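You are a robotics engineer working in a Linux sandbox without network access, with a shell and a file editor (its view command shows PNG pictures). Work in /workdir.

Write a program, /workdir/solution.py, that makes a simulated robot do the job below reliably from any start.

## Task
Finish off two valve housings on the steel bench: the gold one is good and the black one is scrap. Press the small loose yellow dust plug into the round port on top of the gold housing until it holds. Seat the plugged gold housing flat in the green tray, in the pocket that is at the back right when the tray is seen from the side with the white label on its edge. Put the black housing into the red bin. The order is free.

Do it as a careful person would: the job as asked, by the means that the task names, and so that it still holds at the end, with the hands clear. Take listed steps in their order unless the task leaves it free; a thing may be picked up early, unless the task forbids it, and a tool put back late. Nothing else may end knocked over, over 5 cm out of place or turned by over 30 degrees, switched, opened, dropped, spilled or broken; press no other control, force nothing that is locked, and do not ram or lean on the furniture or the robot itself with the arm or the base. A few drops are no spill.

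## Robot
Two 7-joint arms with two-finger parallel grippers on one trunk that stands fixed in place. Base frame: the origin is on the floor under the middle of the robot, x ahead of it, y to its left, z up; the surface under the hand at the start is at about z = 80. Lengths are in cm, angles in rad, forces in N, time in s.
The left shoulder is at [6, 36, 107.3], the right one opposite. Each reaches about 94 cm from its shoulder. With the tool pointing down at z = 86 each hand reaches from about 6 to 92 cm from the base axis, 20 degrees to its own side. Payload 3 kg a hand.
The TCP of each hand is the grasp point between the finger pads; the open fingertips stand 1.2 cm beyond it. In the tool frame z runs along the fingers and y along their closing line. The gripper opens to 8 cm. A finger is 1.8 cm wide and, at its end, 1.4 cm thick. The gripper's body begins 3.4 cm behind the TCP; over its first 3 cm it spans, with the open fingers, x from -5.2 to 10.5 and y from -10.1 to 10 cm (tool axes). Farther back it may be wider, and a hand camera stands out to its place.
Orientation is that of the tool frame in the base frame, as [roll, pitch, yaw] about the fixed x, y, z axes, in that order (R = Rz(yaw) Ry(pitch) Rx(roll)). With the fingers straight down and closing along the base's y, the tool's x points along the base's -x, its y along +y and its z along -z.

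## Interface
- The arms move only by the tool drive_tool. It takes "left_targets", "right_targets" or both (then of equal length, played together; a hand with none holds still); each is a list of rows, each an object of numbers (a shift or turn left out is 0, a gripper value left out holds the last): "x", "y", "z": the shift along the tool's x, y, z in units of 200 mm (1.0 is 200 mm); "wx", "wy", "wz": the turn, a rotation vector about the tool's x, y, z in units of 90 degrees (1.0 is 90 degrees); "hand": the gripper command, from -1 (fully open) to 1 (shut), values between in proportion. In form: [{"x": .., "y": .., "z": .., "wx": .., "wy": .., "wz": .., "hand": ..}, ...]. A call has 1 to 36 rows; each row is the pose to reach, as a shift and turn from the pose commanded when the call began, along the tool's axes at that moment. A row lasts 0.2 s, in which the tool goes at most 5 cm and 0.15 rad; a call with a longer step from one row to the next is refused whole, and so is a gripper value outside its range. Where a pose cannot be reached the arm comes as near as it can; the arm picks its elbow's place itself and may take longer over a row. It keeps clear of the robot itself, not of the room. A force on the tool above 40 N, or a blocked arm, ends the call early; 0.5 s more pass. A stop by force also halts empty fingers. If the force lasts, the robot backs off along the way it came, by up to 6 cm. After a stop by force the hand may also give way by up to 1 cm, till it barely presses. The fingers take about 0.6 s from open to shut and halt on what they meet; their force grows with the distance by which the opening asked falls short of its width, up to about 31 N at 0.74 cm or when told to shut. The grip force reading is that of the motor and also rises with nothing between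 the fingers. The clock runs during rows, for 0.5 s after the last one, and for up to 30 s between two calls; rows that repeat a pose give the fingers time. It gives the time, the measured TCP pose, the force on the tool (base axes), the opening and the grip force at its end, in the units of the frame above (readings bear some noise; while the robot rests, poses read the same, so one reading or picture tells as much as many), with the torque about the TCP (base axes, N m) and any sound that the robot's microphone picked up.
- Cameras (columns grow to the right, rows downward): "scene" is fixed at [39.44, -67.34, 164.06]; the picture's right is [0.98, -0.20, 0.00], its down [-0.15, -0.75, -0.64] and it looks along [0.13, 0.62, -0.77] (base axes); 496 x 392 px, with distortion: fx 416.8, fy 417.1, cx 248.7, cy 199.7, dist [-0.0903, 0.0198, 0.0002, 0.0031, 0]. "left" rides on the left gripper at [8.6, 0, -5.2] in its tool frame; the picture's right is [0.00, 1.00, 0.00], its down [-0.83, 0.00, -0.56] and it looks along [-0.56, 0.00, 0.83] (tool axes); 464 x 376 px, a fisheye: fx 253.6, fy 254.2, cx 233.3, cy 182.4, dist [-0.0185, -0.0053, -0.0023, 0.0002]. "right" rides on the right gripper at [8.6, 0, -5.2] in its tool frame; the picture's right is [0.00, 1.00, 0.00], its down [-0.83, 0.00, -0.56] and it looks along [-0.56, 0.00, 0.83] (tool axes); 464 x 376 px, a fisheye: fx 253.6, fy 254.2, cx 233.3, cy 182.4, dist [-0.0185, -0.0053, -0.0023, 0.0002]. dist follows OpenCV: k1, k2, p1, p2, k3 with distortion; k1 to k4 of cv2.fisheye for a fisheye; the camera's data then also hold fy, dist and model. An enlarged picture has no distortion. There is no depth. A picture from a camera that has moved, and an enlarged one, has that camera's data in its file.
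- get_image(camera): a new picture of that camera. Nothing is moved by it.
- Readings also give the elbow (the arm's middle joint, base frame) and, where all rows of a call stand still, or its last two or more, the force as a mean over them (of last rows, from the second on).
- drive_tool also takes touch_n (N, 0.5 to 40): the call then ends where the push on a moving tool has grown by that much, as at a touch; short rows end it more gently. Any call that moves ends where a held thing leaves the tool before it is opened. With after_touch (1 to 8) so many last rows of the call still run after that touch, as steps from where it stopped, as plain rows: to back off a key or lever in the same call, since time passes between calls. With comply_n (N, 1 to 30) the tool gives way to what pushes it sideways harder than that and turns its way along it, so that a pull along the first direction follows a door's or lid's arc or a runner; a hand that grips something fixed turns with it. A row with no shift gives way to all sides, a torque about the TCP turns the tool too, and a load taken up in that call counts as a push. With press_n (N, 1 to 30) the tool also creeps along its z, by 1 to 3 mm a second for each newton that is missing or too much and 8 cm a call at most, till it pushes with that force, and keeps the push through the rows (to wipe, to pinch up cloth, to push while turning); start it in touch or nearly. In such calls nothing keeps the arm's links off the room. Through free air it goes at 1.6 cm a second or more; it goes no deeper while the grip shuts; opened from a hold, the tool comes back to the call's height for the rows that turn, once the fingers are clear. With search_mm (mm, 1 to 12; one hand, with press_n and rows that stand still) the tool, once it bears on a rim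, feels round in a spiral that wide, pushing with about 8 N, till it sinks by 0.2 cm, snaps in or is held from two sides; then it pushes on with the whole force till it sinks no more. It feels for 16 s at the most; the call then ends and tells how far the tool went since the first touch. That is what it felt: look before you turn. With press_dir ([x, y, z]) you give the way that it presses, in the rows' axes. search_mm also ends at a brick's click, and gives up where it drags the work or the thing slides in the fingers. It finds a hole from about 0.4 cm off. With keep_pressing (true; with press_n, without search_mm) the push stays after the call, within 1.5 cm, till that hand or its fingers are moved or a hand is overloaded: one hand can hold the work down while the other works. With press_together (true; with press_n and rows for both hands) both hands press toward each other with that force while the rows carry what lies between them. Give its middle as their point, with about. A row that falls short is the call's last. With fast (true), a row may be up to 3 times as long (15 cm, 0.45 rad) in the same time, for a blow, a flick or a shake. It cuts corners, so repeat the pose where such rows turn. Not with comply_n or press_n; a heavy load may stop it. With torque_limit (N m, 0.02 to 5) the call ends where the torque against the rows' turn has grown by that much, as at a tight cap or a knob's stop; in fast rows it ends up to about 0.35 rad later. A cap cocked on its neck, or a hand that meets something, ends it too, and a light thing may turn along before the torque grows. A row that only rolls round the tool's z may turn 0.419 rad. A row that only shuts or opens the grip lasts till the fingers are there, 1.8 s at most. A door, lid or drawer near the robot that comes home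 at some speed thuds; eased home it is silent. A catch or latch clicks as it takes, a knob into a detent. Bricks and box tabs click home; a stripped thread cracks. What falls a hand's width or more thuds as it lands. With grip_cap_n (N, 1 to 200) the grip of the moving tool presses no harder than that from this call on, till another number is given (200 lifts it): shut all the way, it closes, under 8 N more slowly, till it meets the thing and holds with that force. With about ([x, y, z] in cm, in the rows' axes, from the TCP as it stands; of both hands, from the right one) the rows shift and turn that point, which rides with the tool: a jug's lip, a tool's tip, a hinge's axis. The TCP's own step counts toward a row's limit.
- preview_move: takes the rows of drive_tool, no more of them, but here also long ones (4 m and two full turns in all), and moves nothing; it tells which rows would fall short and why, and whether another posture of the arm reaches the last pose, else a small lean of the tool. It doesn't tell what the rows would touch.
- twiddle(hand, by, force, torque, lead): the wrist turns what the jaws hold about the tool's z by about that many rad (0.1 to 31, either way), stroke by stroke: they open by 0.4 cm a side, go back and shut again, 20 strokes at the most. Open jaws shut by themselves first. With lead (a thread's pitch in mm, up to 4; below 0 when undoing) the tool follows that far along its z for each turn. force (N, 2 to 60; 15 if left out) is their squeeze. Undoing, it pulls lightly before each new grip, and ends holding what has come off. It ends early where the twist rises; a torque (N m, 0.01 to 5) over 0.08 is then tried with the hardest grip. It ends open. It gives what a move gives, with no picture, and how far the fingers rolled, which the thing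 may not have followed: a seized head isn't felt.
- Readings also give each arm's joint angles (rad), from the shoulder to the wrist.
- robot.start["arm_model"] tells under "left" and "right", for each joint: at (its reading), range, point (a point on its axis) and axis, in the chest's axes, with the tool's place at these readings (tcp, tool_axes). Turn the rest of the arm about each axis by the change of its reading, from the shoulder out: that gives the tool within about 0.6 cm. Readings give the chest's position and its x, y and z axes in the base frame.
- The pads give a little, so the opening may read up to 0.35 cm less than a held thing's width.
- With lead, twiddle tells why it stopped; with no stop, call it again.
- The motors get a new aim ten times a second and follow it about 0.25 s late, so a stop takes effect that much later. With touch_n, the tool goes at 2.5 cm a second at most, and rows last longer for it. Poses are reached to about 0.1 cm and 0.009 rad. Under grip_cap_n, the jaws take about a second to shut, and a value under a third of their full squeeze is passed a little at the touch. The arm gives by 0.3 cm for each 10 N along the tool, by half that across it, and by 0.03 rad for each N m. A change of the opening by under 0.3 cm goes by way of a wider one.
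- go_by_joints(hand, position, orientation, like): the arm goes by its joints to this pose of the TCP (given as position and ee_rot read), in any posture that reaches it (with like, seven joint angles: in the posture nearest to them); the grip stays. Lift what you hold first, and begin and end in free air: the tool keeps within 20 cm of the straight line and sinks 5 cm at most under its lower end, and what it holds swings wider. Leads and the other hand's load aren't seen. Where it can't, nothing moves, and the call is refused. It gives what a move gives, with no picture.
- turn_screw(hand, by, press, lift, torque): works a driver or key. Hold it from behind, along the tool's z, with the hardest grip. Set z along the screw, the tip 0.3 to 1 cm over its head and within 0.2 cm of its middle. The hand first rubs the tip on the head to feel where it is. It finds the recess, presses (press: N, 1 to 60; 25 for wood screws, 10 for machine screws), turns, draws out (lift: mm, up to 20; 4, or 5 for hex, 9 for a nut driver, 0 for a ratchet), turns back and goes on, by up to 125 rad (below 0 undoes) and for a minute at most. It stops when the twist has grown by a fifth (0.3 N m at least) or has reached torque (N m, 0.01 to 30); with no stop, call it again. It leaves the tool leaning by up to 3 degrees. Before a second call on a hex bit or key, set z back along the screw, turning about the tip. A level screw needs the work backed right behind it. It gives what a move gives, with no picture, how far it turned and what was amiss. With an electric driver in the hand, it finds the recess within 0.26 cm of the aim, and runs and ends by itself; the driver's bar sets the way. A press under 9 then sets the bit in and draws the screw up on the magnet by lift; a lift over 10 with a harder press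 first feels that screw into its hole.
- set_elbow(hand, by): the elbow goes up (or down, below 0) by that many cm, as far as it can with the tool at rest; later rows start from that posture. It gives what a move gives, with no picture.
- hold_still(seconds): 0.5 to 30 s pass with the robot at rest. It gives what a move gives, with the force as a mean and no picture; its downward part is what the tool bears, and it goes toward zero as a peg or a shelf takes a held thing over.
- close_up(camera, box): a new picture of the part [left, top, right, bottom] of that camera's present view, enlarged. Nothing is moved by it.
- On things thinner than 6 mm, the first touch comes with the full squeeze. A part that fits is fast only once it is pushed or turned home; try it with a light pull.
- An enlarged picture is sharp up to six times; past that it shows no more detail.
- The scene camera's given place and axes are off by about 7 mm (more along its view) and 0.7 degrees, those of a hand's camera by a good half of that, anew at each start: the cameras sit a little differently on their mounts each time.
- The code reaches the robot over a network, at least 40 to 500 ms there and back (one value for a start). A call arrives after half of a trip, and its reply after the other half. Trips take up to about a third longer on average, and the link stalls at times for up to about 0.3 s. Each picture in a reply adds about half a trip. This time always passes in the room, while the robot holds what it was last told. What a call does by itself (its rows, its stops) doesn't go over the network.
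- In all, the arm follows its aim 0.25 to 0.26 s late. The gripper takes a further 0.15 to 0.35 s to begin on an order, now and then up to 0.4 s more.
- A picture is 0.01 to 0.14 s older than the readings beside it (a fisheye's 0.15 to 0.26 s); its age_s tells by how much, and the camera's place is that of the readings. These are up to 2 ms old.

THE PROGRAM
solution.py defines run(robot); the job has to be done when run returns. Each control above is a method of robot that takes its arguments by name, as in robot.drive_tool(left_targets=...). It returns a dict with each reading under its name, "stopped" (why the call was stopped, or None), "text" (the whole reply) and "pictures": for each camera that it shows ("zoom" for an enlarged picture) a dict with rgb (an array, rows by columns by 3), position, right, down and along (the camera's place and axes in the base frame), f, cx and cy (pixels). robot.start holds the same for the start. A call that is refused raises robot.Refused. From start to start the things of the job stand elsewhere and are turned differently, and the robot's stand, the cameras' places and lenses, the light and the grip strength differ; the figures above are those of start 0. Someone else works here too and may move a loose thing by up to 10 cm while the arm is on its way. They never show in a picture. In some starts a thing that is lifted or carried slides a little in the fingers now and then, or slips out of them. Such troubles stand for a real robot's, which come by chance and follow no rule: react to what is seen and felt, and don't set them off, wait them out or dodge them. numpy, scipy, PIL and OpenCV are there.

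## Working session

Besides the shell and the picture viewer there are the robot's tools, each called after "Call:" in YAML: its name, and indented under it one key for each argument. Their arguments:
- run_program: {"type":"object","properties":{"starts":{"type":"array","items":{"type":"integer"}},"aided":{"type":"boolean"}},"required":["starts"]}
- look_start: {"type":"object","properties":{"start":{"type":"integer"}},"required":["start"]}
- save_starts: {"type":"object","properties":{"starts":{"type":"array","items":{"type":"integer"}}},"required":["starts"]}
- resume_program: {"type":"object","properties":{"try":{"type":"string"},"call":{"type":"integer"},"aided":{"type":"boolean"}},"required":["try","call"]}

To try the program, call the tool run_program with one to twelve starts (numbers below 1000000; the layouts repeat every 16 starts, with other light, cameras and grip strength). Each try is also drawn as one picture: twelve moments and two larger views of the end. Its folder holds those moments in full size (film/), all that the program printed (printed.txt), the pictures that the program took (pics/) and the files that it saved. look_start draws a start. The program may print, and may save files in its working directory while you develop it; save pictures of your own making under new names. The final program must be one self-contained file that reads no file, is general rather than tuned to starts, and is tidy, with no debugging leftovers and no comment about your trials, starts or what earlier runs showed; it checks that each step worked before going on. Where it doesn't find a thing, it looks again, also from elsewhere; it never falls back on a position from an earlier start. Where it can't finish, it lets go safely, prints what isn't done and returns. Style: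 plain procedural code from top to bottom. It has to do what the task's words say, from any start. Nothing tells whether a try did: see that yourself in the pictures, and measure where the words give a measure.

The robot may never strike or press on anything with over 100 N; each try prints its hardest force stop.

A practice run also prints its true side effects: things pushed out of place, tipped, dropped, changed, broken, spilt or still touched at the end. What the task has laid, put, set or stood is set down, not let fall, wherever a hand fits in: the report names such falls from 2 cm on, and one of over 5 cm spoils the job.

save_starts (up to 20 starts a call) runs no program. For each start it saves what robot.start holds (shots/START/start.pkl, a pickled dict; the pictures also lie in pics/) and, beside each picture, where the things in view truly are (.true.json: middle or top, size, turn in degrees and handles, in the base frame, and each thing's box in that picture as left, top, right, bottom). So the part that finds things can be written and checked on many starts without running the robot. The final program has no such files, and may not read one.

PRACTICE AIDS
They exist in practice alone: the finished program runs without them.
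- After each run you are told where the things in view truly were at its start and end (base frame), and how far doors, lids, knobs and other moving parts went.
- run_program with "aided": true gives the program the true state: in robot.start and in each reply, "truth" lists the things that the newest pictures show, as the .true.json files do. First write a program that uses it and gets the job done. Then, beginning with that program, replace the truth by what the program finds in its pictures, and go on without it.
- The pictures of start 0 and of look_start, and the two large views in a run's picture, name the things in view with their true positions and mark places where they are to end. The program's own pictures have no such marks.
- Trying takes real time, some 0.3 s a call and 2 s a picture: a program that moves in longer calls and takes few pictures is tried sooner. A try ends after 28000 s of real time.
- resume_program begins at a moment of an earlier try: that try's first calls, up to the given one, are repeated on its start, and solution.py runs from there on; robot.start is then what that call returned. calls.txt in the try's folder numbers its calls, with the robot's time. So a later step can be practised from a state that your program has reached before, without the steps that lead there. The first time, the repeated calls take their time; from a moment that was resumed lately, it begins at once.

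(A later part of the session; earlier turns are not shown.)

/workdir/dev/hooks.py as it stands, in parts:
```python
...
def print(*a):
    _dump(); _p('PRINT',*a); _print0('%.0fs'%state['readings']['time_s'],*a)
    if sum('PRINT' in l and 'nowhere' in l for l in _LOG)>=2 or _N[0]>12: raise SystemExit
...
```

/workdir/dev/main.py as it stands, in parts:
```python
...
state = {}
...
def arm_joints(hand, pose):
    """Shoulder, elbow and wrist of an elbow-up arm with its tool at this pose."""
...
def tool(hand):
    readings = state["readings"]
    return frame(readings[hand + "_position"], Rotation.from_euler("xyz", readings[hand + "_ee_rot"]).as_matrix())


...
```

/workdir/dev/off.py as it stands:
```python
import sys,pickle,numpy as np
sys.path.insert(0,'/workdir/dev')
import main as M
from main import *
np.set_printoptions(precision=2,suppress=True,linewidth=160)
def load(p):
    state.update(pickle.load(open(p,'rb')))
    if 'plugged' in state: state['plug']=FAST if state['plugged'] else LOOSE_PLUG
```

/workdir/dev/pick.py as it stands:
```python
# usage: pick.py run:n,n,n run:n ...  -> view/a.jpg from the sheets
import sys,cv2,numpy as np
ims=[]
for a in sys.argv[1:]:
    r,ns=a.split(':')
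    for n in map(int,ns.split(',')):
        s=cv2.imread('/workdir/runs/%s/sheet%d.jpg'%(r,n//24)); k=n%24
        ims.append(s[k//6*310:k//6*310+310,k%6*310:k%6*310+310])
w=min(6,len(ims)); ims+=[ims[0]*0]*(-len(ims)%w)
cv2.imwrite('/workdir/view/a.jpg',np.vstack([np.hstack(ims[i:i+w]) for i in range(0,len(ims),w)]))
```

Call:
run_program:
  starts: [16,17,18,20,22,24,25,26,27,29]
  aided: true

```text
start 16: the program ran to its end; ended at 271 s after 150 calls; force stops 0; side effects: none; picture: runs/022_start16/film.png
truly, at the start (base frame, cm): valve housing middle [64.8, 8.2, 81.1], turned -96.0 degrees; green tray fourth pocket top [79.6, 5.2, 80.8], turned -92.0 degrees; valve housing middle [62.6, -5.6, 81.1], turned 95.0 degrees; reject bin top [56.1, -29.0, 80.4], turned -45.0 degrees; reject bin middle [56.1, -29.0, 86.2], turned -45.0 degrees; dust plug middle [54.0, 18.0, 81.0], turned -90.0 degrees; code reader middle [77.4, -19.9, 88.3], turned -160.0 degrees; valve housing middle [72.5, 27.2, 81.9], turned -88.0 degrees; valve housing middle [72.3, 36.6, 81.9], turned -88.0 degrees; cell lamp switch middle [74.5, 48.2, 86.7], turned to 90.0 degrees (shut 0.0, open 90.0); dust plug middle [79.8, 15.9, 83.5], turned -92.0 degrees; part tray middle [76.0, 32.0, 80.8], turned -88.0 degrees; valve housing middle [79.7, 27.4, 81.9], turned -88.0 degrees
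truly, at the end (base frame, cm): valve housing middle [79.5, 5.3, 81.9], turned 88.0 degrees; green tray fourth pocket top [79.6, 5.2, 80.8], turned -92.0 degrees; valve housing middle [52.1, -28.6, 81.5], turned 44.0 degrees; reject bin top [56.1, -29.0, 80.4], turned -45.0 degrees; reject bin middle [56.1, -29.0, 86.2], turned -45.0 degrees; cell lamp switch middle [74.5, 48.2, 86.7], turned to 90.0 degrees (shut 0.0, open 90.0); start button middle [74.5, 53.2, 86.2], slid to -0.0 (shut 0.0, open 0.4); valve housing middle [72.3, 36.6, 81.9], turned -88.0 degrees; reset button middle [74.5, 57.8, 86.2], slid to -0.0 (shut 0.0, open 0.4)
truly, parts that move: cell lamp switch turns from 0 (shut) to 90 (open) degrees: 90 at the start, 90 to 90 on the way, 90 at the end; start button slides from 0 (shut) to 4 (open) mm: -0 at the start, -0 to -0 on the way, -0 at the end; reset button slides from 0 (shut) to 4 (open) mm: -0 at the start, -0 to -0 on the way, -0 at the end; gauge plunger slides from 0 (shut) to 29 (open) mm: -0 at the start, -0 to -0 on the way, -0 at the end; test button slides from 0 (shut) to 4 (open) mm: -0 at the start, -0 to -0 on the way, -0 at the end; tools drawer slides from 0 (shut) to 400 (open) mm: 0 at the start, 0 to 0 on the way, 0 at the end; spares drawer slides from 0 (shut) to 400 (open) mm: 0 at the start, 0 to 0 on the way, 0 at the end; ultrasonic bath timer knob turns from 0 (shut) to 270 (open) degrees: 0 at the start, 0 to 0 on the way, 0 at the end
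72s Could not put the black housing into the bin this time: the black housing slipped out of the fingers
182s Could not seat the gold housing in the tray this time: the gold housing slipped out of the fingers
271s The job is done.

start 17: the program ran to its end; ended at 209 s after 134 calls; force stops 0; side effects: none; picture: runs/022_start17/film.png
truly, at the start (base frame, cm): valve housing middle [63.3, 7.6, 81.1], turned 12.0 degrees; green tray fourth pocket top [79.6, 5.2, 80.8], turned -92.0 degrees; valve housing middle [52.0, 0.1, 81.1], turned 1.0 degrees; reject bin top [51.4, -34.2, 80.4], turned -160.0 degrees; dust plug middle [54.0, 18.0, 81.0], turned -90.0 degrees; code reader middle [77.4, -19.9, 88.3], turned -160.0 degrees; reject bin middle [51.4, -34.2, 86.2], turned -160.0 degrees; valve housing middle [72.5, 27.2, 81.9], turned -89.0 degrees; dust plug middle [79.8, 15.9, 83.5], turned -92.0 degrees; valve housing middle [72.3, 36.6, 81.9], turned -89.0 degrees; part tray middle [76.2, 10.0, 80.8], turned -92.0 degrees; valve housing middle [80.0, 14.6, 81.9], turned -92.0 degrees; part tray middle [76.0, 32.0, 80.8], turned -89.0 degrees; valve housing middle [79.7, 27.4, 81.9], turned -89.0 degrees
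truly, at the end (base frame, cm): valve housing middle [79.7, 5.2, 81.9], turned -92.0 degrees; green tray fourth pocket top [79.6, 5.2, 80.8], turned -92.0 degrees; valve housing middle [49.6, -32.5, 81.5], turned 20.0 degrees; reject bin top [51.4, -34.2, 80.4], turned -160.0 degrees; reject bin middle [51.4, -34.2, 86.2], turned -160.0 degrees; cell lamp switch middle [74.5, 48.2, 86.7], turned to 90.0 degrees (shut 0.0, open 90.0); valve housing middle [72.3, 36.6, 81.9], turned -89.0 degrees; start button middle [74.5, 53.2, 86.2], slid to -0.0 (shut 0.0, open 0.4); reset button middle [74.5, 57.8, 86.2], slid to -0.0 (shut 0.0, open 0.4)
truly, parts that move: cell lamp switch turns from 0 (shut) to 90 (open) degrees: 90 at the start, 90 to 90 on the way, 90 at the end; start button slides from 0 (shut) to 4 (open) mm: -0 at the start, -0 to -0 on the way, -0 at the end; reset button slides from 0 (shut) to 4 (open) mm: -0 at the start, -0 to -0 on the way, -0 at the end; tools drawer slides from 0 (shut) to 400 (open) mm: 0 at the start, 0 to 0 on the way, 0 at the end; spares drawer slides from 0 (shut) to 400 (open) mm: 0 at the start, 0 to 0 on the way, 0 at the end; test button slides from 0 (shut) to 4 (open) mm: -0 at the start, -0 to -0 on the way, -0 at the end; parts scale tare button slides from 0 (shut) to 2 (open) mm: -0 at the start, -0 to -0 on the way, -0 at the end
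209s The job is done.

start 18: the program ran to its end; ended at 295 s after 181 calls; force stops 0; side effects: none; picture: runs/022_start18/film.png
truly, at the start (base frame, cm): valve housing middle [51.1, -5.3, 81.1], turned -134.0 degrees; green tray fourth pocket top [79.6, 0.2, 80.8], turned -92.0 degrees; valve housing middle [58.2, -14.6, 81.1], turned -62.0 degrees; reject bin top [54.9, -44.3, 80.4], turned -18.0 degrees; dust plug middle [54.0, 13.0, 81.0], turned -90.0 degrees; valve housing middle [72.5, 22.2, 81.9], turned -88.0 degrees; dust plug middle [79.8, 10.9, 83.5], turned -92.0 degrees; part tray middle [76.2, 5.0, 80.8], turned -92.0 degrees; valve housing middle [80.0, 9.6, 81.9], turned -92.0 degrees; reject bin middle [54.9, -44.3, 86.2], turned -18.0 degrees; valve housing middle [72.3, 31.6, 81.9], turned -88.0 degrees; valve housing middle [79.7, 22.4, 81.9], turned -88.0 degrees; part tray middle [76.0, 27.0, 80.8], turned -88.0 degrees
truly, at the end (base frame, cm): valve housing middle [79.6, 0.2, 81.9], turned -92.0 degrees; green tray fourth pocket top [79.6, 0.2, 80.8], turned -92.0 degrees; valve housing middle [51.8, -45.8, 81.5], turned -17.0 degrees; reject bin top [54.9, -44.3, 80.4], turned -18.0 degrees; reject bin middle [54.9, -44.3, 86.2], turned -18.0 degrees; cell lamp switch middle [74.5, 43.2, 86.7], turned to 90.0 degrees (shut 0.0, open 90.0); start button middle [74.5, 48.2, 86.2], slid to -0.0 (shut 0.0, open 0.4); reset button middle [74.5, 52.8, 86.2], slid to -0.0 (shut 0.0, open 0.4); valve housing middle [72.3, 31.6, 81.9], turned -88.0 degrees; shuttle switch middle [74.5, 58.2, 86.7], turned to 0.0 degrees (shut 0.0, open 90.0)
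truly, parts that move: cell lamp switch turns from 0 (shut) to 90 (open) degrees: 90 at the start, 90 to 90 on the way, 90 at the end; start button slides from 0 (shut) to 4 (open) mm: -0 at the start, -0 to -0 on the way, -0 at the end; reset button slides from 0 (shut) to 4 (open) mm: -0 at the start, -0 to -0 on the way, -0 at the end; shuttle switch turns from 0 (shut) to 90 (open) degrees: 0 at the start, 0 to 0 on the way, 0 at the end; gauge plunger slides from 0 (shut) to 29 (open) mm: -0 at the start, -0 to -0 on the way, -0 at the end; test button slides from 0 (shut) to 4 (open) mm: -0 at the start, -0 to -0 on the way, -0 at the end; tools drawer slides from 0 (shut) to 400 (open) mm: 0 at the start, 0 to 0 on the way, 0 at the end; ultrasonic bath timer knob turns from 0 (shut) to 270 (open) degrees: 0 at the start, 0 to 0 on the way, 0 at the end
60s Could not put the black housing into the bin this time: the black housing slipped out of the fingers
61s Could not put the black housing into the bin this time: the right hand did not get to its goal (stopped in row 2 (right hand): the held thing left the tool; the commanded pose is now the measured one)
114s Could not press the plug into the gold housing this time: the plug slipped out of the fingers
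188s Could not seat the gold housing in the tray this time: the left hand did not get to its goal (it is not where it was sent)
227s Could not seat the gold housing in the tray this time: the gold housing slipped out of the fingers
294s The job is done.

start 20: the program ran to its end; ended at 217 s after 135 calls; force stops 0; side effects: none; picture: runs/022_start20/film.png
truly, at the start (base frame, cm): valve housing middle [55.0, 6.3, 81.1], turned -44.0 degrees; green tray fourth pocket top [74.6, 5.2, 80.8], turned -92.0 degrees; valve housing middle [39.4, -0.1, 81.1], turned -75.0 degrees; reject bin top [54.2, -39.5, 80.4], turned -9.0 degrees; code reader middle [72.4, -19.9, 88.3], turned -160.0 degrees; reject bin middle [54.2, -39.5, 86.2], turned -9.0 degrees; route card middle [69.0, -37.0, 80.1], turned -87.0 degrees; rubber stamp middle [80.0, -34.0, 83.9], turned -86.0 degrees; sponge middle [71.0, -9.0, 81.6]; gauge plunger middle [96.5, -10.0, 98.0], slid to -0.0 (shut 0.0, open 2.9); ink pad middle [73.0, -52.0, 80.8], turned -93.0 degrees; dust plug middle [49.0, 18.0, 81.0], turned -90.0 degrees; bath lid middle [99.2, -37.0, 95.6], turned -90.0 degrees
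truly, at the end (base frame, cm): valve housing middle [74.6, 5.1, 81.9], turned -91.0 degrees; green tray fourth pocket top [74.6, 5.2, 80.8], turned -92.0 degrees; valve housing middle [52.8, -41.7, 81.5], turned 172.0 degrees; reject bin top [54.2, -39.5, 80.4], turned -9.0 degrees; reject bin middle [54.2, -39.5, 86.2], turned -9.0 degrees; cell lamp switch middle [69.5, 48.2, 86.7], turned to 90.0 degrees (shut 0.0, open 90.0); start button middle [69.5, 53.2, 86.2], slid to -0.0 (shut 0.0, open 0.4); valve housing middle [67.3, 36.6, 81.9], turned -89.0 degrees; reset button middle [69.5, 57.8, 86.2], slid to -0.0 (shut 0.0, open 0.4); valve housing middle [67.5, 27.2, 81.9], turned -89.0 degrees; route card middle [69.0, -37.0, 80.1], turned -87.0 degrees; ink pad middle [73.0, -52.0, 80.8], turned -93.0 degrees; part tray middle [71.0, 32.0, 80.8], turned -89.0 degrees; shuttle switch middle [69.5, 63.2, 86.7], turned to 0.0 degrees (shut 0.0, open 90.0); code reader middle [72.4, -19.9, 88.3], turned -160.0 degrees
truly, parts that move: gauge plunger slides from 0 (shut) to 29 (open) mm: -0 at the start, -0 to -0 on the way, -0 at the end; cell lamp switch turns from 0 (shut) to 90 (open) degrees: 90 at the start, 90 to 90 on the way, 90 at the end; start button slides from 0 (shut) to 4 (open) mm: -0 at the start, -0 to -0 on the way, -0 at the end; reset button slides from 0 (shut) to 4 (open) mm: -0 at the start, -0 to -0 on the way, -0 at the end; shuttle switch turns from 0 (shut) to 90 (open) degrees: 0 at the start, 0 to 0 on the way, 0 at the end; ultrasonic bath timer knob turns from 0 (shut) to 270 (open) degrees: 0 at the start, 0 to 0 on the way, 0 at the end; ultrasonic bath power button slides from 0 (shut) to 2 (open) mm: -0 at the start, -0 to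 -0 on the way, -0 at the end; test button slides from 0 (shut) to 4 (open) mm: -0 at the start, -0 to -0 on the way, -0 at the end
217s The job is done.

start 22: the program ran to its end; ended at 254 s after 144 calls; force stops 0; side effects: none; picture: runs/022_start22/film.png
truly, at the start (base frame, cm): valve housing middle [59.5, 2.4, 81.1], turned 107.0 degrees; green tray fourth pocket top [74.6, 10.2, 80.8], turned -92.0 degrees; valve housing middle [39.8, -2.1, 81.1], turned 43.0 degrees; reject bin top [54.0, -23.3, 80.4], turned 2.0 degrees; code reader middle [72.4, -14.9, 88.3], turned -160.0 degrees; dust plug middle [49.0, 23.0, 81.0], turned -90.0 degrees; valve housing middle [67.5, 32.2, 81.9], turned -88.0 degrees; dust plug middle [74.8, 20.9, 83.5], turned -92.0 degrees; valve housing middle [67.3, 41.6, 81.9], turned -88.0 degrees; valve housing middle [74.7, 32.4, 81.9], turned -88.0 degrees; part tray middle [71.0, 37.0, 80.8], turned -88.0 degrees; reject bin middle [54.0, -23.3, 86.2], turned 2.0 degrees; valve housing middle [75.0, 19.6, 81.9], turned -92.0 degrees; part tray middle [71.2, 15.0, 80.8], turned -92.0 degrees; cell lamp switch middle [69.5, 53.2, 86.7], turned to 90.0 degrees (shut 0.0, open 90.0); gauge plunger middle [96.5, -5.0, 98.0], slid to -0.0 (shut 0.0, open 2.9)
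truly, at the end (base frame, cm): valve housing middle [74.6, 10.1, 81.9], turned 87.0 degrees; green tray fourth pocket top [74.6, 10.2, 80.8], turned -92.0 degrees; valve housing middle [52.9, -25.7, 81.5], turned -177.0 degrees; reject bin top [54.0, -23.3, 80.4], turned 2.0 degrees; reject bin middle [54.0, -23.3, 86.2], turned 2.0 degrees; cell lamp switch middle [69.5, 53.2, 86.7], turned to 90.0 degrees (shut 0.0, open 90.0); valve housing middle [67.3, 41.6, 81.9], turned -88.0 degrees; valve housing middle [67.5, 32.2, 81.9], turned -88.0 degrees; start button middle [69.5, 58.2, 86.2], slid to -0.0 (shut 0.0, open 0.4); part tray middle [71.0, 37.0, 80.8], turned -88.0 degrees; ink pad middle [73.0, -47.0, 80.8], turned -93.0 degrees; reset button middle [69.5, 62.8, 86.2], slid to -0.0 (shut 0.0, open 0.4); route card middle [69.0, -32.0, 80.1], turned -87.0 degrees
truly, parts that move: cell lamp switch turns from 0 (shut) to 90 (open) degrees: 90 at the start, 90 to 90 on the way, 90 at the end; gauge plunger slides from 0 (shut) to 29 (open) mm: -0 at the start, -0 to -0 on the way, -0 at the end; start button slides from 0 (shut) to 4 (open) mm: -0 at the start, -0 to -0 on the way, -0 at the end; reset button slides from 0 (shut) to 4 (open) mm: -0 at the start, -0 to -0 on the way, -0 at the end; ultrasonic bath timer knob turns from 0 (shut) to 270 (open) degrees: 0 at the start, 0 to 0 on the way, 0 at the end; test button slides from 0 (shut) to 4 (open) mm: -0 at the start, -0 to -0 on the way, -0 at the end; tester clamp turns from 0 (shut) to 100 (open) degrees: 100 at the start, 100 to 100 on the way, 100 at the end; parts scale tare button slides from 0 (shut) to 2 (open) mm: -0 at the start, -0 to -0 on the way, -0 at the end
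50s Could not put the black housing into the bin this time: the black housing is no longer where it was seen
254s The job is done.

start 24: the program ran to its end; ended at 208 s after 134 calls; force stops 0; side effects: none; picture: runs/022_start24/film.png
truly, at the start (base frame, cm): valve housing middle [43.6, 5.7, 81.1], turned -178.0 degrees; green tray fourth pocket top [74.6, 5.2, 80.8], turned -92.0 degrees; valve housing middle [56.5, -9.0, 81.1], turned 2.0 degrees; reject bin top [54.6, -40.8, 80.4], turned 1.0 degrees; code reader middle [72.4, -19.9, 88.3], turned -160.0 degrees; reject bin middle [54.6, -40.8, 86.2], turned 1.0 degrees; route card middle [69.0, -37.0, 80.1], turned -87.0 degrees; valve housing middle [67.5, 27.2, 81.9], turned -88.0 degrees; dust plug middle [74.8, 15.9, 83.5], turned -92.0 degrees; dust plug middle [49.0, 18.0, 81.0], turned -90.0 degrees; rubber stamp middle [80.0, -34.0, 83.9], turned -86.0 degrees; valve housing middle [75.0, 14.6, 81.9], turned -92.0 degrees
truly, at the end (base frame, cm): valve housing middle [74.6, 5.1, 81.9], turned 88.0 degrees; green tray fourth pocket top [74.6, 5.2, 80.8], turned -92.0 degrees; valve housing middle [53.7, -43.2, 81.5], turned 2.0 degrees; reject bin top [54.6, -40.8, 80.4], turned 1.0 degrees; reject bin middle [54.6, -40.8, 86.2], turned 1.0 degrees; cell lamp switch middle [69.5, 48.2, 86.7], turned to 90.0 degrees (shut 0.0, open 90.0); valve housing middle [67.3, 36.6, 81.9], turned -88.0 degrees; start button middle [69.5, 53.2, 86.2], slid to -0.0 (shut 0.0, open 0.4); reset button middle [69.5, 57.8, 86.2], slid to -0.0 (shut 0.0, open 0.4); valve housing middle [67.5, 27.2, 81.9], turned -88.0 degrees; route card middle [69.0, -37.0, 80.1], turned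 -87.0 degrees; ink pad middle [73.0, -52.0, 80.8], turned -93.0 degrees; part tray middle [71.0, 32.0, 80.8], turned -88.0 degrees; code reader middle [72.4, -19.9, 88.3], turned -160.0 degrees; shuttle switch middle [69.5, 63.2, 86.7], turned to 0.0 degrees (shut 0.0, open 90.0)
truly, parts that move: cell lamp switch turns from 0 (shut) to 90 (open) degrees: 90 at the start, 90 to 90 on the way, 90 at the end; start button slides from 0 (shut) to 4 (open) mm: -0 at the start, -0 to -0 on the way, -0 at the end; reset button slides from 0 (shut) to 4 (open) mm: -0 at the start, -0 to -0 on the way, -0 at the end; gauge plunger slides from 0 (shut) to 29 (open) mm: -0 at the start, -0 to -0 on the way, -0 at the end; test button slides from 0 (shut) to 4 (open) mm: -0 at the start, -0 to -0 on the way, -0 at the end; ultrasonic bath timer knob turns from 0 (shut) to 270 (open) degrees: 0 at the start, 0 to 0 on the way, 0 at the end; shuttle switch turns from 0 (shut) to 90 (open) degrees: 0 at the start, 0 to 0 on the way, 0 at the end; parts scale tare button slides from 0 (shut) to 2 (open) mm: -0 at the start, -0 to -0 on the way, -0 at the end
208s The job is done.

start 25: the program ran to its end; ended at 211 s after 130 calls; force stops 0; side effects: none; picture: runs/022_start25/film.png
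truly, at the start (base frame, cm): valve housing middle [52.4, -3.0, 81.1], turned 72.0 degrees; green tray fourth pocket top [79.6, 0.2, 80.8], turned -92.0 degrees; valve housing middle [60.8, -12.8, 81.1], turned 93.0 degrees; reject bin top [51.4, -31.9, 80.4], turned -63.0 degrees; reject bin middle [51.4, -31.9, 86.2], turned -63.0 degrees; code reader middle [77.4, -24.9, 88.3], turned -160.0 degrees; valve housing middle [72.5, 22.2, 81.9], turned -89.0 degrees; valve housing middle [72.3, 31.6, 81.9], turned -89.0 degrees; cell lamp switch middle [74.5, 43.2, 86.7], turned to 90.0 degrees (shut 0.0, open 90.0); dust plug middle [54.0, 13.0, 81.0], turned -90.0 degrees; route card middle [74.0, -42.0, 80.1], turned -87.0 degrees; part tray middle [76.0, 27.0, 80.8], turned -89.0 degrees; valve housing middle [79.7, 22.4, 81.9], turned -89.0 degrees; dust plug middle [79.8, 10.9, 83.5], turned -92.0 degrees; start button middle [74.5, 48.2, 86.2], slid to -0.0 (shut 0.0, open 0.4); sponge middle [76.0, -14.0, 81.6]
truly, at the end (base frame, cm): valve housing middle [79.6, 0.2, 81.9], turned 88.0 degrees; green tray fourth pocket top [79.6, 0.2, 80.8], turned -92.0 degrees; valve housing middle [47.8, -29.7, 81.5], turned -62.0 degrees; reject bin top [51.4, -31.9, 80.4], turned -63.0 degrees; reject bin middle [51.4, -31.9, 86.2], turned -63.0 degrees; cell lamp switch middle [74.5, 43.2, 86.7], turned to 90.0 degrees (shut 0.0, open 90.0); start button middle [74.5, 48.2, 86.2], slid to -0.0 (shut 0.0, open 0.4); reset button middle [74.5, 52.8, 86.2], slid to -0.0 (shut 0.0, open 0.4); valve housing middle [72.3, 31.6, 81.9], turned -89.0 degrees; shuttle switch middle [74.5, 58.2, 86.7], turned to 0.0 degrees (shut 0.0, open 90.0)
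truly, parts that move: cell lamp switch turns from 0 (shut) to 90 (open) degrees: 90 at the start, 90 to 90 on the way, 90 at the end; start button slides from 0 (shut) to 4 (open) mm: -0 at the start, -0 to -0 on the way, -0 at the end; reset button slides from 0 (shut) to 4 (open) mm: -0 at the start, -0 to -0 on the way, -0 at the end; shuttle switch turns from 0 (shut) to 90 (open) degrees: 0 at the start, 0 to 0 on the way, 0 at the end; gauge plunger slides from 0 (shut) to 29 (open) mm: -0 at the start, -0 to -0 on the way, -0 at the end; test button slides from 0 (shut) to 4 (open) mm: -0 at the start, -0 to -0 on the way, -0 at the end; tools drawer slides from 0 (shut) to 400 (open) mm: 0 at the start, 0 to 0 on the way, 0 at the end; tester clamp turns from 0 (shut) to 100 (open) degrees: 100 at the start, 100 to 100 on the way, 100 at the end
211s The job is done.

start 26: the program ran to its end; ended at 737 s after 404 calls; force stops 0; side effects: none; picture: runs/022_start26/film.png
truly, at the start (base frame, cm): valve housing middle [43.8, 12.8, 81.1], turned 84.0 degrees; green tray fourth pocket top [79.6, 10.2, 80.8], turned -92.0 degrees; valve housing middle [45.6, 1.4, 81.1], turned 155.0 degrees; reject bin top [54.4, -20.5, 80.4], turned 75.0 degrees; dust plug middle [54.0, 23.0, 81.0], turned -90.0 degrees; valve housing middle [72.5, 32.2, 81.9], turned -89.0 degrees; reject bin middle [54.4, -20.5, 86.2], turned 75.0 degrees; valve housing middle [72.3, 41.6, 81.9], turned -89.0 degrees; cell lamp switch middle [74.5, 53.2, 86.7], turned to 90.0 degrees (shut 0.0, open 90.0); part tray middle [76.0, 37.0, 80.8], turned -89.0 degrees; valve housing middle [79.7, 32.4, 81.9], turned -89.0 degrees; code reader middle [77.4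, -14.9, 88.3], turned -160.0 degrees
truly, at the end (base frame, cm): valve housing middle [79.7, 10.2, 81.9], turned 88.0 degrees; green tray fourth pocket top [79.6, 10.2, 80.8], turned -92.0 degrees; valve housing middle [55.5, -25.3, 81.5], turned 165.0 degrees; reject bin top [54.4, -20.5, 80.4], turned 75.0 degrees; reject bin middle [54.4, -20.5, 86.2], turned 75.0 degrees; cell lamp switch middle [74.5, 53.2, 86.7], turned to 90.0 degrees (shut 0.0, open 90.0); valve housing middle [72.3, 41.6, 81.9], turned -89.0 degrees; valve housing middle [72.5, 32.2, 81.9], turned -89.0 degrees
truly, parts that move: cell lamp switch turns from 0 (shut) to 90 (open) degrees: 90 at the start, 90 to 90 on the way, 90 at the end; tools drawer slides from 0 (shut) to 400 (open) mm: 0 at the start, 0 to 0 on the way, 0 at the end; ultrasonic bath timer knob turns from 0 (shut) to 270 (open) degrees: 0 at the start, 0 to 0 on the way, 0 at the end; gauge plunger slides from 0 (shut) to 29 (open) mm: -0 at the start, -0 to -0 on the way, -0 at the end; test button slides from 0 (shut) to 4 (open) mm: -0 at the start, -0 to -0 on the way, -0 at the end; start button slides from 0 (shut) to 4 (open) mm: -0 at the start, -0 to -0 on the way, -0 at the end; reset button slides from 0 (shut) to 4 (open) mm: -0 at the start, -0 to -0 on the way, -0 at the end; parts scale tare button slides from 0 (shut) to 2 (open) mm: -0 at the start, -0 to -0 on the way, -0 at the end
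297s Could not seat the gold housing in the tray this time: the left hand did not get to its goal (it is not where it was sent)
348s Could not seat the gold housing in the tray this time: the left hand did not get to its goal (it is not where it was sent)
397s Could not seat the gold housing in the tray this time: the left hand did not get to its goal (it is not where it was sent)
446s Could not seat the gold housing in the tray this time: the left hand did not get to its goal (it is not where it was sent)
499s Could not seat the gold housing in the tray this time: the left hand did not get to its goal (it is not where it was sent)
549s Could not seat the gold housing in the tray this time: the left hand did not get to its goal (it is not where it was sent)
600s Could not seat the gold housing in the tray this time: the left hand did not get to its goal (it is not where it was sent)
653s Could not seat the gold housing in the tray this time: the left hand did not get to its goal (it is not where it was sent)
737s The job is done.

start 27: the program ran to its end; ended at 226 s after 140 calls; force stops 0; side effects: none; picture: runs/022_start27/film.png
truly, at the start (base frame, cm): valve housing middle [58.8, 11.6, 81.1], turned -164.0 degrees; green tray fourth pocket top [79.6, 10.2, 80.8], turned -92.0 degrees; valve housing middle [61.2, 0.9, 81.1], turned -70.0 degrees; reject bin top [52.7, -33.2, 80.4], turned 100.0 degrees; dust plug middle [54.0, 23.0, 81.0], turned -90.0 degrees; code reader middle [77.4, -14.9, 88.3], turned -160.0 degrees; reject bin middle [52.7, -33.2, 86.2], turned 100.0 degrees; valve housing middle [72.5, 32.2, 81.9], turned -89.0 degrees
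truly, at the end (base frame, cm): valve housing middle [79.7, 10.0, 81.9], turned 88.0 degrees; green tray fourth pocket top [79.6, 10.2, 80.8], turned -92.0 degrees; valve housing middle [54.9, -33.9, 81.5], turned -81.0 degrees; reject bin top [52.7, -33.2, 80.4], turned 100.0 degrees; reject bin middle [52.7, -33.2, 86.2], turned 100.0 degrees; cell lamp switch middle [74.5, 53.2, 86.7], turned to 90.0 degrees (shut 0.0, open 90.0); valve housing middle [72.3, 41.6, 81.9], turned -89.0 degrees; valve housing middle [72.5, 32.2, 81.9], turned -89.0 degrees
truly, parts that move: cell lamp switch turns from 0 (shut) to 90 (open) degrees: 90 at the start, 90 to 90 on the way, 90 at the end; start button slides from 0 (shut) to 4 (open) mm: -0 at the start, -0 to -0 on the way, -0 at the end; gauge plunger slides from 0 (shut) to 29 (open) mm: -0 at the start, -0 to -0 on the way, -0 at the end; test button slides from 0 (shut) to 4 (open) mm: -0 at the start, -0 to -0 on the way, -0 at the end; tools drawer slides from 0 (shut) to 400 (open) mm: 0 at the start, 0 to 0 on the way, 0 at the end; ultrasonic bath timer knob turns from 0 (shut) to 270 (open) degrees: 0 at the start, 0 to 0 on the way, 0 at the end; spares drawer slides from 0 (shut) to 400 (open) mm: 0 at the start, 0 to 0 on the way, 0 at the end; ultrasonic bath power button slides from 0 (shut) to 2 (open) mm: -0 at the start, -0 to -0 on the way, -0 at the end
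41s Could not put the black housing into the bin this time: the black housing is no longer where it was seen
226s The job is done.

start 29: the program ran to its end; ended at 213 s after 127 calls; force stops 0; side effects: none; picture: runs/022_start29/film.png
truly, at the start (base frame, cm): valve housing middle [69.9, 1.4, 81.1], turned 72.0 degrees; green tray fourth pocket top [84.6, 5.2, 80.8], turned -92.0 degrees; valve housing middle [63.4, -6.8, 81.1], turned 71.0 degrees; reject bin top [54.6, -25.7, 80.4], turned -174.0 degrees; reject bin middle [54.6, -25.7, 86.2], turned -174.0 degrees; code reader middle [82.4, -19.9, 88.3], turned -160.0 degrees; dust plug middle [59.0, 18.0, 81.0], turned -90.0 degrees; route card middle [79.0, -37.0, 80.1], turned -87.0 degrees; valve housing middle [77.5, 27.2, 81.9], turned -89.0 degrees; valve housing middle [77.3, 36.6, 81.9], turned -89.0 degrees; sponge middle [81.0, -9.0, 81.6]; rubber stamp middle [90.0, -34.0, 83.9], turned -86.0 degrees
truly, at the end (base frame, cm): valve housing middle [84.7, 5.2, 81.9], turned 88.0 degrees; green tray fourth pocket top [84.6, 5.2, 80.8], turned -92.0 degrees; valve housing middle [53.6, -24.0, 81.5], turned -18.0 degrees; reject bin top [54.6, -25.7, 80.4], turned -174.0 degrees; reject bin middle [54.6, -25.7, 86.2], turned -174.0 degrees
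truly, parts that move: test button slides from 0 (shut) to 4 (open) mm: -0 at the start, -0 to -0 on the way, -0 at the end; tools drawer slides from 0 (shut) to 400 (open) mm: 0 at the start, 0 to 0 on the way, 0 at the end; spares drawer slides from 0 (shut) to 400 (open) mm: 0 at the start, 0 to 0 on the way, 0 at the end; cell lamp switch turns from 0 (shut) to 90 (open) degrees: 90 at the start, 90 to 90 on the way, 90 at the end; start button slides from 0 (shut) to 4 (open) mm: -0 at the start, -0 to -0 on the way, -0 at the end; reset button slides from 0 (shut) to 4 (open) mm: -0 at the start, -0 to -0 on the way, -0 at the end; tester clamp turns from 0 (shut) to 100 (open) degrees: 100 at the start, 100 to 100 on the way, 100 at the end; parts scale tare button slides from 0 (shut) to 2 (open) mm: -0 at the start, -0 to -0 on the way, -0 at the end
212s The job is done.
```

```bash
cd /workdir; awk '$1>=265 && $1<=350' runs/022_start26/log.txt | cut -c1-330 | grep -v "set_opening\|settle\| grasp \| rise " | head -34; echo; awk '$1>=100 && $1<=265' runs/022_start26/log.txt | grep "#" | cut -c1-110 | head -30
```

```text
  269   l travel 7 [46 -2 112 -20 28 0.1] w 7.99 F [1 1 0] j [-0.4 1.9 0.8]
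  269 #49 spot gold [43.71 12.67 81.07][84 0 0] S1.00 err[0 -0.1 0] T(84.0,0)  
  274   l travel 10 [45.2 20 94 -41.7 -10.1 0.1] w 7.99 F [0 0 0] j [-1.2 0.9 0.4]
  274 #50 measure gold [43.72 12.7 81.05][84 0 0] S1.00 err[0 -0.1 -0.1] T(84.0,0)  
  281   l travel 11 [43.7 12.6 86.7 -96.4 -0.1 0] w 5.18 F [0 0 -1] j [-1.2 1 -0.3]
  281 #51 confirm gold [43.69 12.71 81.06][83 0 0] S1.00 err[0 -0.1 0] T(84.0,0)  
  286   l feel 10 [43.7 12.7 82.5 -96.3 -0.1 0] w 5.18 F [0 -1 -1] j [-1.3 1 -0.3]
  286 #52 confirm gold [43.69 12.72 81.07][83 0 0] S0.99 err[0 -0.1 0] T(84.0,0)  
  291   l squeeze 4 [43.6 12.8 82.2 -96.3 -0.1 0] w 2.75 F [-1 0 0] j [-1.3 1 -0.3]
  297   l travel 21 [78.4 10.1 85 -92 0 -0.1] w 2.75 F [-1 0 -1] j [-1.6 1.6 -0.8] !! left hand out of reach, approached as far as the arm can: row 19 (row 19: joint 1 at its end (1 is at the shoulder); short by 1.3 cm and 0.0 rad)
  297 PRINT Could not seat the gold housing in the tray this time: the left hand did not get to its goal (it is not where it was sent)
  301   l travel 20 [43.6 12.7 84.9 -96 -0.3 -0.1] w 2.75 F [0 0 0] j [-1.5 1.4 -0.2]
  305   l feel 20 [43.6 12.6 82.2 -96 -0.2 -0.1] w 2.75 F [-1 -1 0] j [-1.6 1.4 -0.2] !! stopped in row 15 (left hand): the force on the tool changed by as much as was asked; the commanded pose now lies on the row's line, as far along as the tool got
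  314   l travel 17 [55.1 10 114 -0.2 15.4 0.2] w 7.96 F [1 0 -1] j [-0.7 1.8 1.1]
  314 #53 spot tray [76.19 14.78 80.82][88 0 0] S0.90 err[0 -0.2 0] T(-92.0,0)  
  314 #54 spot gold [72.44 -3.84 81.41][84 0 90] S0.41 err[-7.6 -23.4 -0.5] T(-92.0,0)  
  319   l travel 7 [46 -1.9 112 -20 28 0.1] w 7.96 F [0 0 0] j [-0.6 2 1]
  319 #55 spot gold [43.63 12.58 81.07][84 0 0] S1.00 err[-0.1 -0.1 0] T(84.0,0)  
  323   l travel 10 [45.2 19.9 94 -42.1 -10 0.1] w 7.96 F [0 1 0] j [-1.4 1.4 0.5]
  323 #56 measure gold [43.62 12.59 81.03][84 0 0] S1.00 err[-0.1 -0.1 -0.1] T(84.0,0)  
  331   l travel 11 [43.8 14.4 86.8 -96.1 0 0.2] w 5.17 F [0 0 0] j [-1.5 1.4 -0.3]
  331 #57 confirm gold [43.61 12.61 81.04][84 0 0] S1.00 err[-0.1 -0.1 -0.1] T(84.0,0)  
  335   l feel 10 [43.8 14.5 82.5 -96.5 0 0.2] w 5.17 F [0 0 0] j [-1.6 1.4 -0.3]
  335 #58 confirm gold [43.63 12.57 81.06][84 0 0] S1.00 err[-0.1 -0.1 0] T(84.0,0)  
  340   l squeeze 4 [43.8 14.5 82.2 -96.5 -0.1 0.2] w 2.74 F [0 -2 0] j [-1.6 1.4 -0.3]
  346   l travel 21 [79.3 11.9 85 -92.4 0 0.1] w 2.73 F [0 1 0] j [-1.6 1.6 -0.9] !! left hand out of reach, approached as far as the arm can: row 19 (row 19: joint 1 at its end (1 is at the shoulder); short by 0.4 cm and 0.0 rad)
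  346 #59 confirm tray [76.16 14.84 80.78][-92 0 0] S0.99 err[0 -0.2 0] T(-92.0,0)  
  346 #60 measure_load gold [79.22 9.9 83.97][87 7 1] S0.68 err[-0.1 -0.2 0.2] T(88.0,0)  inhand [-1.96 -0.03 1.04][1 -7 -179]
  348 PRINT Could not seat the gold housing in the tray this time: the left hand did not get to its goal (it is not where it was sent)

  102 #20 calibrate gold [43.37 13.75 85.55][88 90 92] S0.64 err[-0.4 1 4.4] T(84.0,0) mount [0.14 1.46 -2.8 2
  105 #21 calibrate gold [43.49 13.89 78.22][69 90 73] S0.42 err[-0.3 1.1 -2.9] T(84.0,0) mount [0.05 -2.25 4.
  113 #22 spot gold [70.05 -3.16 81.44][-96 0 90] S0.26 err[14.5 22.1 -0.1] T(165.0,0)  
  123 #23 spot gold [72.17 -3.26 82.27][84 0 0] S0.51 err[-7.8 -22.9 0.4] T(-92.0,0)  
  135 #24 spot gold [71.77 -3.38 81.36][84 0 0] S0.81 err[-8.2 -23 -0.5] T(-92.0,0)  
  147 #25 spot gold [44.46 13.39 83.17][-54 90 -48] S1.00 err[0.7 0.6 2.1] T(84.0,0)  
  151 #26 calibrate gold [44.5 13.79 82.61][-1 90 6] S0.44 err[0.7 1 1.5] T(84.0,0) mount [0.24 0.19 0 0.1 0.1
  155 #27 calibrate gold [43.6 13.37 82.44][86 90 92] S0.79 err[-0.2 0.6 1.3] T(84.0,0) mount [-0.14 -0.23 -0.
  160 #28 calibrate gold [43.34 13.83 81.91][88 90 94] S0.70 err[-0.5 1 0.8] T(84.0,0) mount [0.34 -0.32 0.7 1
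  164 #29 calibrate gold [43.45 13.8 85.48][9 90 15] S0.30 err[-0.3 1 4.4] T(84.0,0) mount [0.19 0.4 -2.96 -0.
  167 #30 calibrate gold [43.46 13.9 78.71][52 90 56] S0.43 err[-0.3 1.1 -2.4] T(84.0,0) mount [0.07 -1.95 3.7
  176 #31 spot gold [69.4 -3.87 82.21][84 0 90] S0.37 err[13.9 21.4 0.7] T(165.0,0)  
  186 #32 spot gold [72 -3.07 82.53][84 0 0] S0.51 err[-8 -22.7 0.6] T(-92.0,0)  
  193 #33 spot gold [43.85 12.23 81.02][84 0 0] S1.00 err[0.1 -0.6 -0.1] T(84.0,0)  
  196 #34 calibrate gold [43.81 12.58 80.97][84 0 0] S1.00 err[0 -0.2 -0.1] T(84.0,0) mount [0.17 -0.18 -0.1 0
  200 #35 calibrate gold [43.73 12.59 80.83][84 0 0] S1.00 err[-0.1 -0.2 -0.3] T(84.0,0) mount [0.11 -0.27 -0.
  205 #36 calibrate gold [43.75 12.68 81.1][84 0 0] S1.00 err[-0.1 -0.1 0] T(84.0,0) mount [0.2 -0.24 -0.31 -0
  209 #37 calibrate gold [43.74 12.67 81.07][84 0 0] S0.97 err[-0.1 -0.1 0] T(84.0,0) mount [0.23 -0.22 -0.28 
  216 #38 spot plug [53.98 22.81 81.05][1 0 0] S0.97 err[0 -0.2 0] T(-90.0,0)  
  220 #39 measure plug [53.99 22.85 80.98][1 0 0] S0.82 err[0 -0.2 0] T(-90.0,0)  
  227 #40 confirm plug [53.98 22.83 81][1 0 0] S0.78 err[0 -0.2 0] T(-90.0,0)  
  231 #41 confirm plug [54 22.82 81][1 0 0] S0.93 err[0 -0.2 0] T(-90.0,0)  
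  238 #42 measure_load plug [53.99 22.8 83.54][1 1 1] S1.00 err[0 -0.2 -0.1] T(-90.0,1)  inhand [0.05 -0.06 1.
  242 #43 confirm gold [43.73 12.64 81.08][84 0 0] S1.00 err[-0.1 -0.2 0] T(84.0,0)  
  242 #44 measure_load plug [43.93 11.2 85.07][-96 1 0] S0.88 err[-0.1 -0.2 0.1] T(173.0,1)  inhand [0.15 0.18
  248 #45 confirm gold [43.69 12.7 81.1][84 0 0] S0.99 err[-0.1 -0.2 0] T(83.0,0)  
  250 #46 plug_holds gold [43.7 12.72 81.74][83 0 2] S0.95 err[0 -0.2 -0.1] T(83.0,1)  
  264 #47 spot tray [76.19 14.81 80.82][88 0 0] S0.90 err[0 -0.2 0] T(-92.0,0)  
  264 #48 spot gold [72.43 -3.83 81.41][84 0 90] S0.41 err[-7.6 -23.4 -0.5] T(-92.0,0)  
```

```bash
cd /workdir; awk '$1>=55 && $1<=66 || $1>=170 && $1<=196' runs/022_start18/log.txt | cut -c1-330 | grep -v "set_opening\|settle\| grasp " | head -34
```

```text
   60   r feel 20 [51.5 -45.6 89.4 -17.1 11.7 0] w 0.03 F [0 0 0] j [0 0.8 0.1]
   60 PRINT Could not put the black housing into the bin this time: the black housing slipped out of the fingers
   61   r travel 7 [52 -45.6 90.6 -17 13.2 -0.1] w 0.03 F [0 0 0] j [0 0.9 0.1] !! stopped in row 2 (right hand): the held thing left the tool; the commanded pose is now the measured one
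   61 PRINT Could not put the black housing into the bin this time: the right hand did not get to its goal (stopped in row 2 (right hand): the held thing left the tool; the commanded pose is now the measured one)
   63   r travel 7 [59 -45.6 107.2 -17.1 34.2 0.1] w 0.03 F [1 1 0] j [0 1.8 0.1]
   63 #14 confirm bin [55.07 -44.26 86.33][-18 0 0] S1.00 err[0.2 0 0.1] T(-18.0,0)  
   65   r travel 9 [46.1 -43.9 116 0.1 0.3 0] w 0.03 F [0 0 -1] j [0 1.3 -0.2]
  172   l travel 10 [51.4 -3.2 86 -255.8 60.2 2.4] w 1.29 F [0 0 0] j [-0.8 -0.6 -3.5]
  172 #34 confirm gold [51.08 -5.19 81.05][-134 0 0] S1.00 err[0 0.1 -0.1] T(-134.0,0)  
  173   l press_plug 3 [51.5 -3.2 85.5 -255.8 60.2 2.4] w 1.29 F [0 -1 -1] j [-0.8 -0.6 -3.5]
  179   l press_plug 5 [51.7 -3.3 83.8 -256.9 61.3 3.4] w 1.23 F [0 -1 2] j [-0.8 -0.6 -3.6] !! the left tool went since the first touch: [0.2, -0.15, -0.54] !! heard: snap !! stopped in row 5 (left hand): it sank and bears again, or is held from two sides; the commanded pose is now the measured one
  179 #35 confirm gold [51.18 -5.23 81.08][-133 0 0] S1.00 err[0 0.2 0] T(-133.0,0)  
  180   l plug_holds 3 [51.6 -3.3 84.5 -257 61.3 3.4] w 1.23 F [0 1 -1] j [-0.8 -0.6 -3.6]
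  180 #36 plug_holds gold [51.16 -5.18 81.82][-133 -1 1] S1.00 err[0 0.1 0] T(-133.0,1)  
  183   l feel 10 [51.7 -3.3 83.8 -256.9 61.4 3.4] w 1.23 F [0 0 2] j [-0.8 -0.6 -3.6]
  185   l rise 4 [51.6 -3.3 88.6 -256.9 61.4 3.4] w 2.81 F [0 -1 0] j [-0.8 -0.5 -3.5]
  188   l travel 20 [51.8 -3 88.8 -251.9 60.5 2.4] w 7.99 F [0 0 -1] j [-0.6 -0.6 -3.6] !! left hand out of reach, approached as far as the arm can: row 2 (row 2: joint 6, 7 at its end (1 is at the shoulder); short by 0.4 cm and 0.157 rad)
  188 PRINT Could not seat the gold housing in the tray this time: the left hand did not get to its goal (it is not where it was sent)
  193   l travel 20 [53.2 2.8 100 -139.6 24.9 -0.2] w 7.99 F [0 0 -1] j [-0.6 0.9 -1.3]
```

```bash
cd /workdir/dev; python3 - <<'E'
from off import *
import glob
st=pickle.load(open('/workdir/shots/0/start.pkl','rb'))
am=st['arm_model']
for h in ('left','right'):
    print(h,[ (j['range']) for j in am[h]['joints']] if 'joints' in am[h] else am[h])
for f in sorted(glob.glob('/workdir/runs/022_start26/state*.pkl'))+sorted(glob.glob('/workdir/runs/022_start18/state*.pkl')):
    load(f); r=state['readings']
    print(f[14:],r['time_s'],np.array(r['left_joint angles']),np.array(r['left_elbow']),arm_joints('left',tool('left'))[1])
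E
python3 pick.py 022_start26:$(grep "spot gold" ../runs/022_start26/log.txt | sed 's/.*#\([0-9]*\).*/\1/' | head -8| tr '\n' ',' | sed 's/,$//'),26,27,28,33; ls ../runs/022_start26/pics | head -20
```

```text
left {'at': [0.19897, -0.01344, 0.0857, 1.7949, 0.00105, 1.35979, 0.28414], 'range': [[-2.86234, 2.86234], [-1.72788, 1.72788], [-2.86234, 2.86234], [0.10472, 3.03687], [-2.86234, 2.86234], [-0.57596, 3.12414], [-3.64774, 2.07694]], 'point': [[6.0, 36.0, 0.0], [6.0, 36.0, 0.0], [5.59, 36.08, 31.6], [13.5, 33.77, 31.71], [51.2, 22.74, 31.74], [51.2, 22.74, 31.74], [59.65, 20.27, 21.04]], 'axis': [[0.0, 0.0, -1.0], [0.1976, 0.9803, 0.0], [0.0131, -0.0026, -0.9999], [0.2807, 0.9598, 0.0011], [-0.9386, 0.2743, 0.2093], [0.2805, 0.9599, 0.0001], [-0.0001, 0.0, 1.0]], 'slides': [False, False, False, False, False, False, False], 'tcp': [59.65, 20.27, 11.04], 'tool_axes': [[-1.0, 0.0002, -0.0001], [0.0002, 1.0, 0.0], [0.0001, 0.0, -1.0]]}
right {'at': [0.18082, 0.13561, 0.085, 1.52751, -0.01152, 1.47899, 0.26634], 'range': [[-2.86234, 2.86234], [-1.72788, 1.72788], [-2.86234, 2.86234], [0.10472, 3.03687], [-2.86234, 2.86234], [-0.57596, 3.12414], [-3.64774, 2.07694]], 'point': [[6.0, -36.0, 0.0], [6.0, -36.0, 0.0], [10.2, -35.23, 31.31], [18.09, -33.08, 30.2], [55.73, -22.91, 34.9], [55.73, -22.91, 34.9], [64.22, -20.6, 24.2]], 'axis': [[0.0, 0.0, 1.0], [-0.1799, 0.9837, 0.0], [0.1329, 0.0243, 0.9908], [-0.262, 0.965, 0.0115], [0.9607, 0.2619, -0.0916], [-0.263, 0.9648, 0.0], [0.0001, 0.0, -1.0]], 'slides': [False, False, False, False, False, False, False], 'tcp': [64.22, -20.6, 14.2], 'tool_axes': [[-1.0, 0.0002, -0.0001], [0.0002, 1.0, 0.0], [0.0001, 0.0, -1.0]]}
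022_start26/state1.pkl 296.7 [ 2.86 -1.6  -1.56  1.05 -1.6   1.56 -0.84] [ 38.6   36.78 106.45] [ 34.98  25.64 118.35]
022_start26/state2.pkl 347.5 [ 2.86 -1.6  -1.57  1.01 -1.59  1.56 -0.89] [ 38.65  37.15 106.41] [ 35.44  26.31 117.71]
022_start26/state3.pkl 396.8 [ 2.85 -1.59 -1.58  1.06 -1.59  1.56 -0.84] [ 38.61  37.11 106.72] [ 34.88  25.58 118.55]
022_start26/state4.pkl 446.5 [ 2.86 -1.56 -1.62  1.1  -1.54  1.53 -0.8 ] [ 38.9   36.76 106.99] [ 34.34  24.9  119.26]
022_start26/state5.pkl 499.3 [ 2.85 -1.59 -1.59  1.01 -1.58  1.54 -0.89] [ 38.7   37.02 106.5 ] [ 35.49  26.39 117.65]
022_start26/state6.pkl 549.0 [ 2.86 -1.58 -1.59  1.06 -1.58  1.55 -0.84] [ 38.46  36.81 106.88] [ 34.82  25.5  118.64]
022_start26/state7.pkl 600.0 [ 2.85 -1.61 -1.55  1.1  -1.61  1.57 -0.8 ] [ 38.53  36.86 106.36] [ 34.35  24.95 119.27]
022_start26/state8.pkl 652.6 [ 2.86 -1.62 -1.53  1.   -1.63  1.57 -0.89] [ 38.71  37.02 105.97] [ 35.49  26.42 117.69]
022_start26/state9.pkl 736.9 [ 1.51 -1.33 -0.91  2.23 -0.94  1.91  0.78] [ 10.42  65.68 119.73] [ -1.7   35.26 139.07]
022_start18/state1.pkl 59.6 [ 0.09 -0.5  -0.16  2.33 -0.08  1.31 -0.02] [ -2.03  37.99 138.91] [ -1.68  35.25 139.08]
022_start18/state2.pkl 60.6 [ 0.09 -0.5  -0.16  2.33 -0.08  1.31 -0.02] [ -2.03  37.99 138.91] [ -1.64  35.25 139.08]
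022_start18/state3.pkl 113.9 [ 0.6   0.48  0.13  2.   -0.15  0.66  0.14] [ 23.74  22.97 131.52] [ 22.28  21.53 131.69]
022_start18/state4.pkl 188.3 [-0.32  0.87  0.81  2.36 -0.62 -0.56 -3.64] [ 34.05  39.21 123.  ] [ 20.45  24.8  134.41]
022_start18/state5.pkl 227.2 [ 0.17  0.85  0.38  1.45 -0.05  0.85 -1.41] [ 33.92  28.18 122.18] [ 31.62  23.46 123.29]
022_start18/state6.pkl 294.5 [ 0.42 -0.56 -0.42  2.34 -0.23  1.32  0.11] [ -1.93  43.26 138.16] [ -1.88  35.22 139.03]
000_left.json
000_left.png
000_right.json
000_right.png
000_scene.json
000_scene.png
003_left.json
003_left.png
004_right.json
004_right.png
005_right.json
005_right.png
007_left.json
007_left.png
008_zoom.json
008_zoom.png
009_left.json
009_left.png
010_zoom.json
010_zoom.png
```

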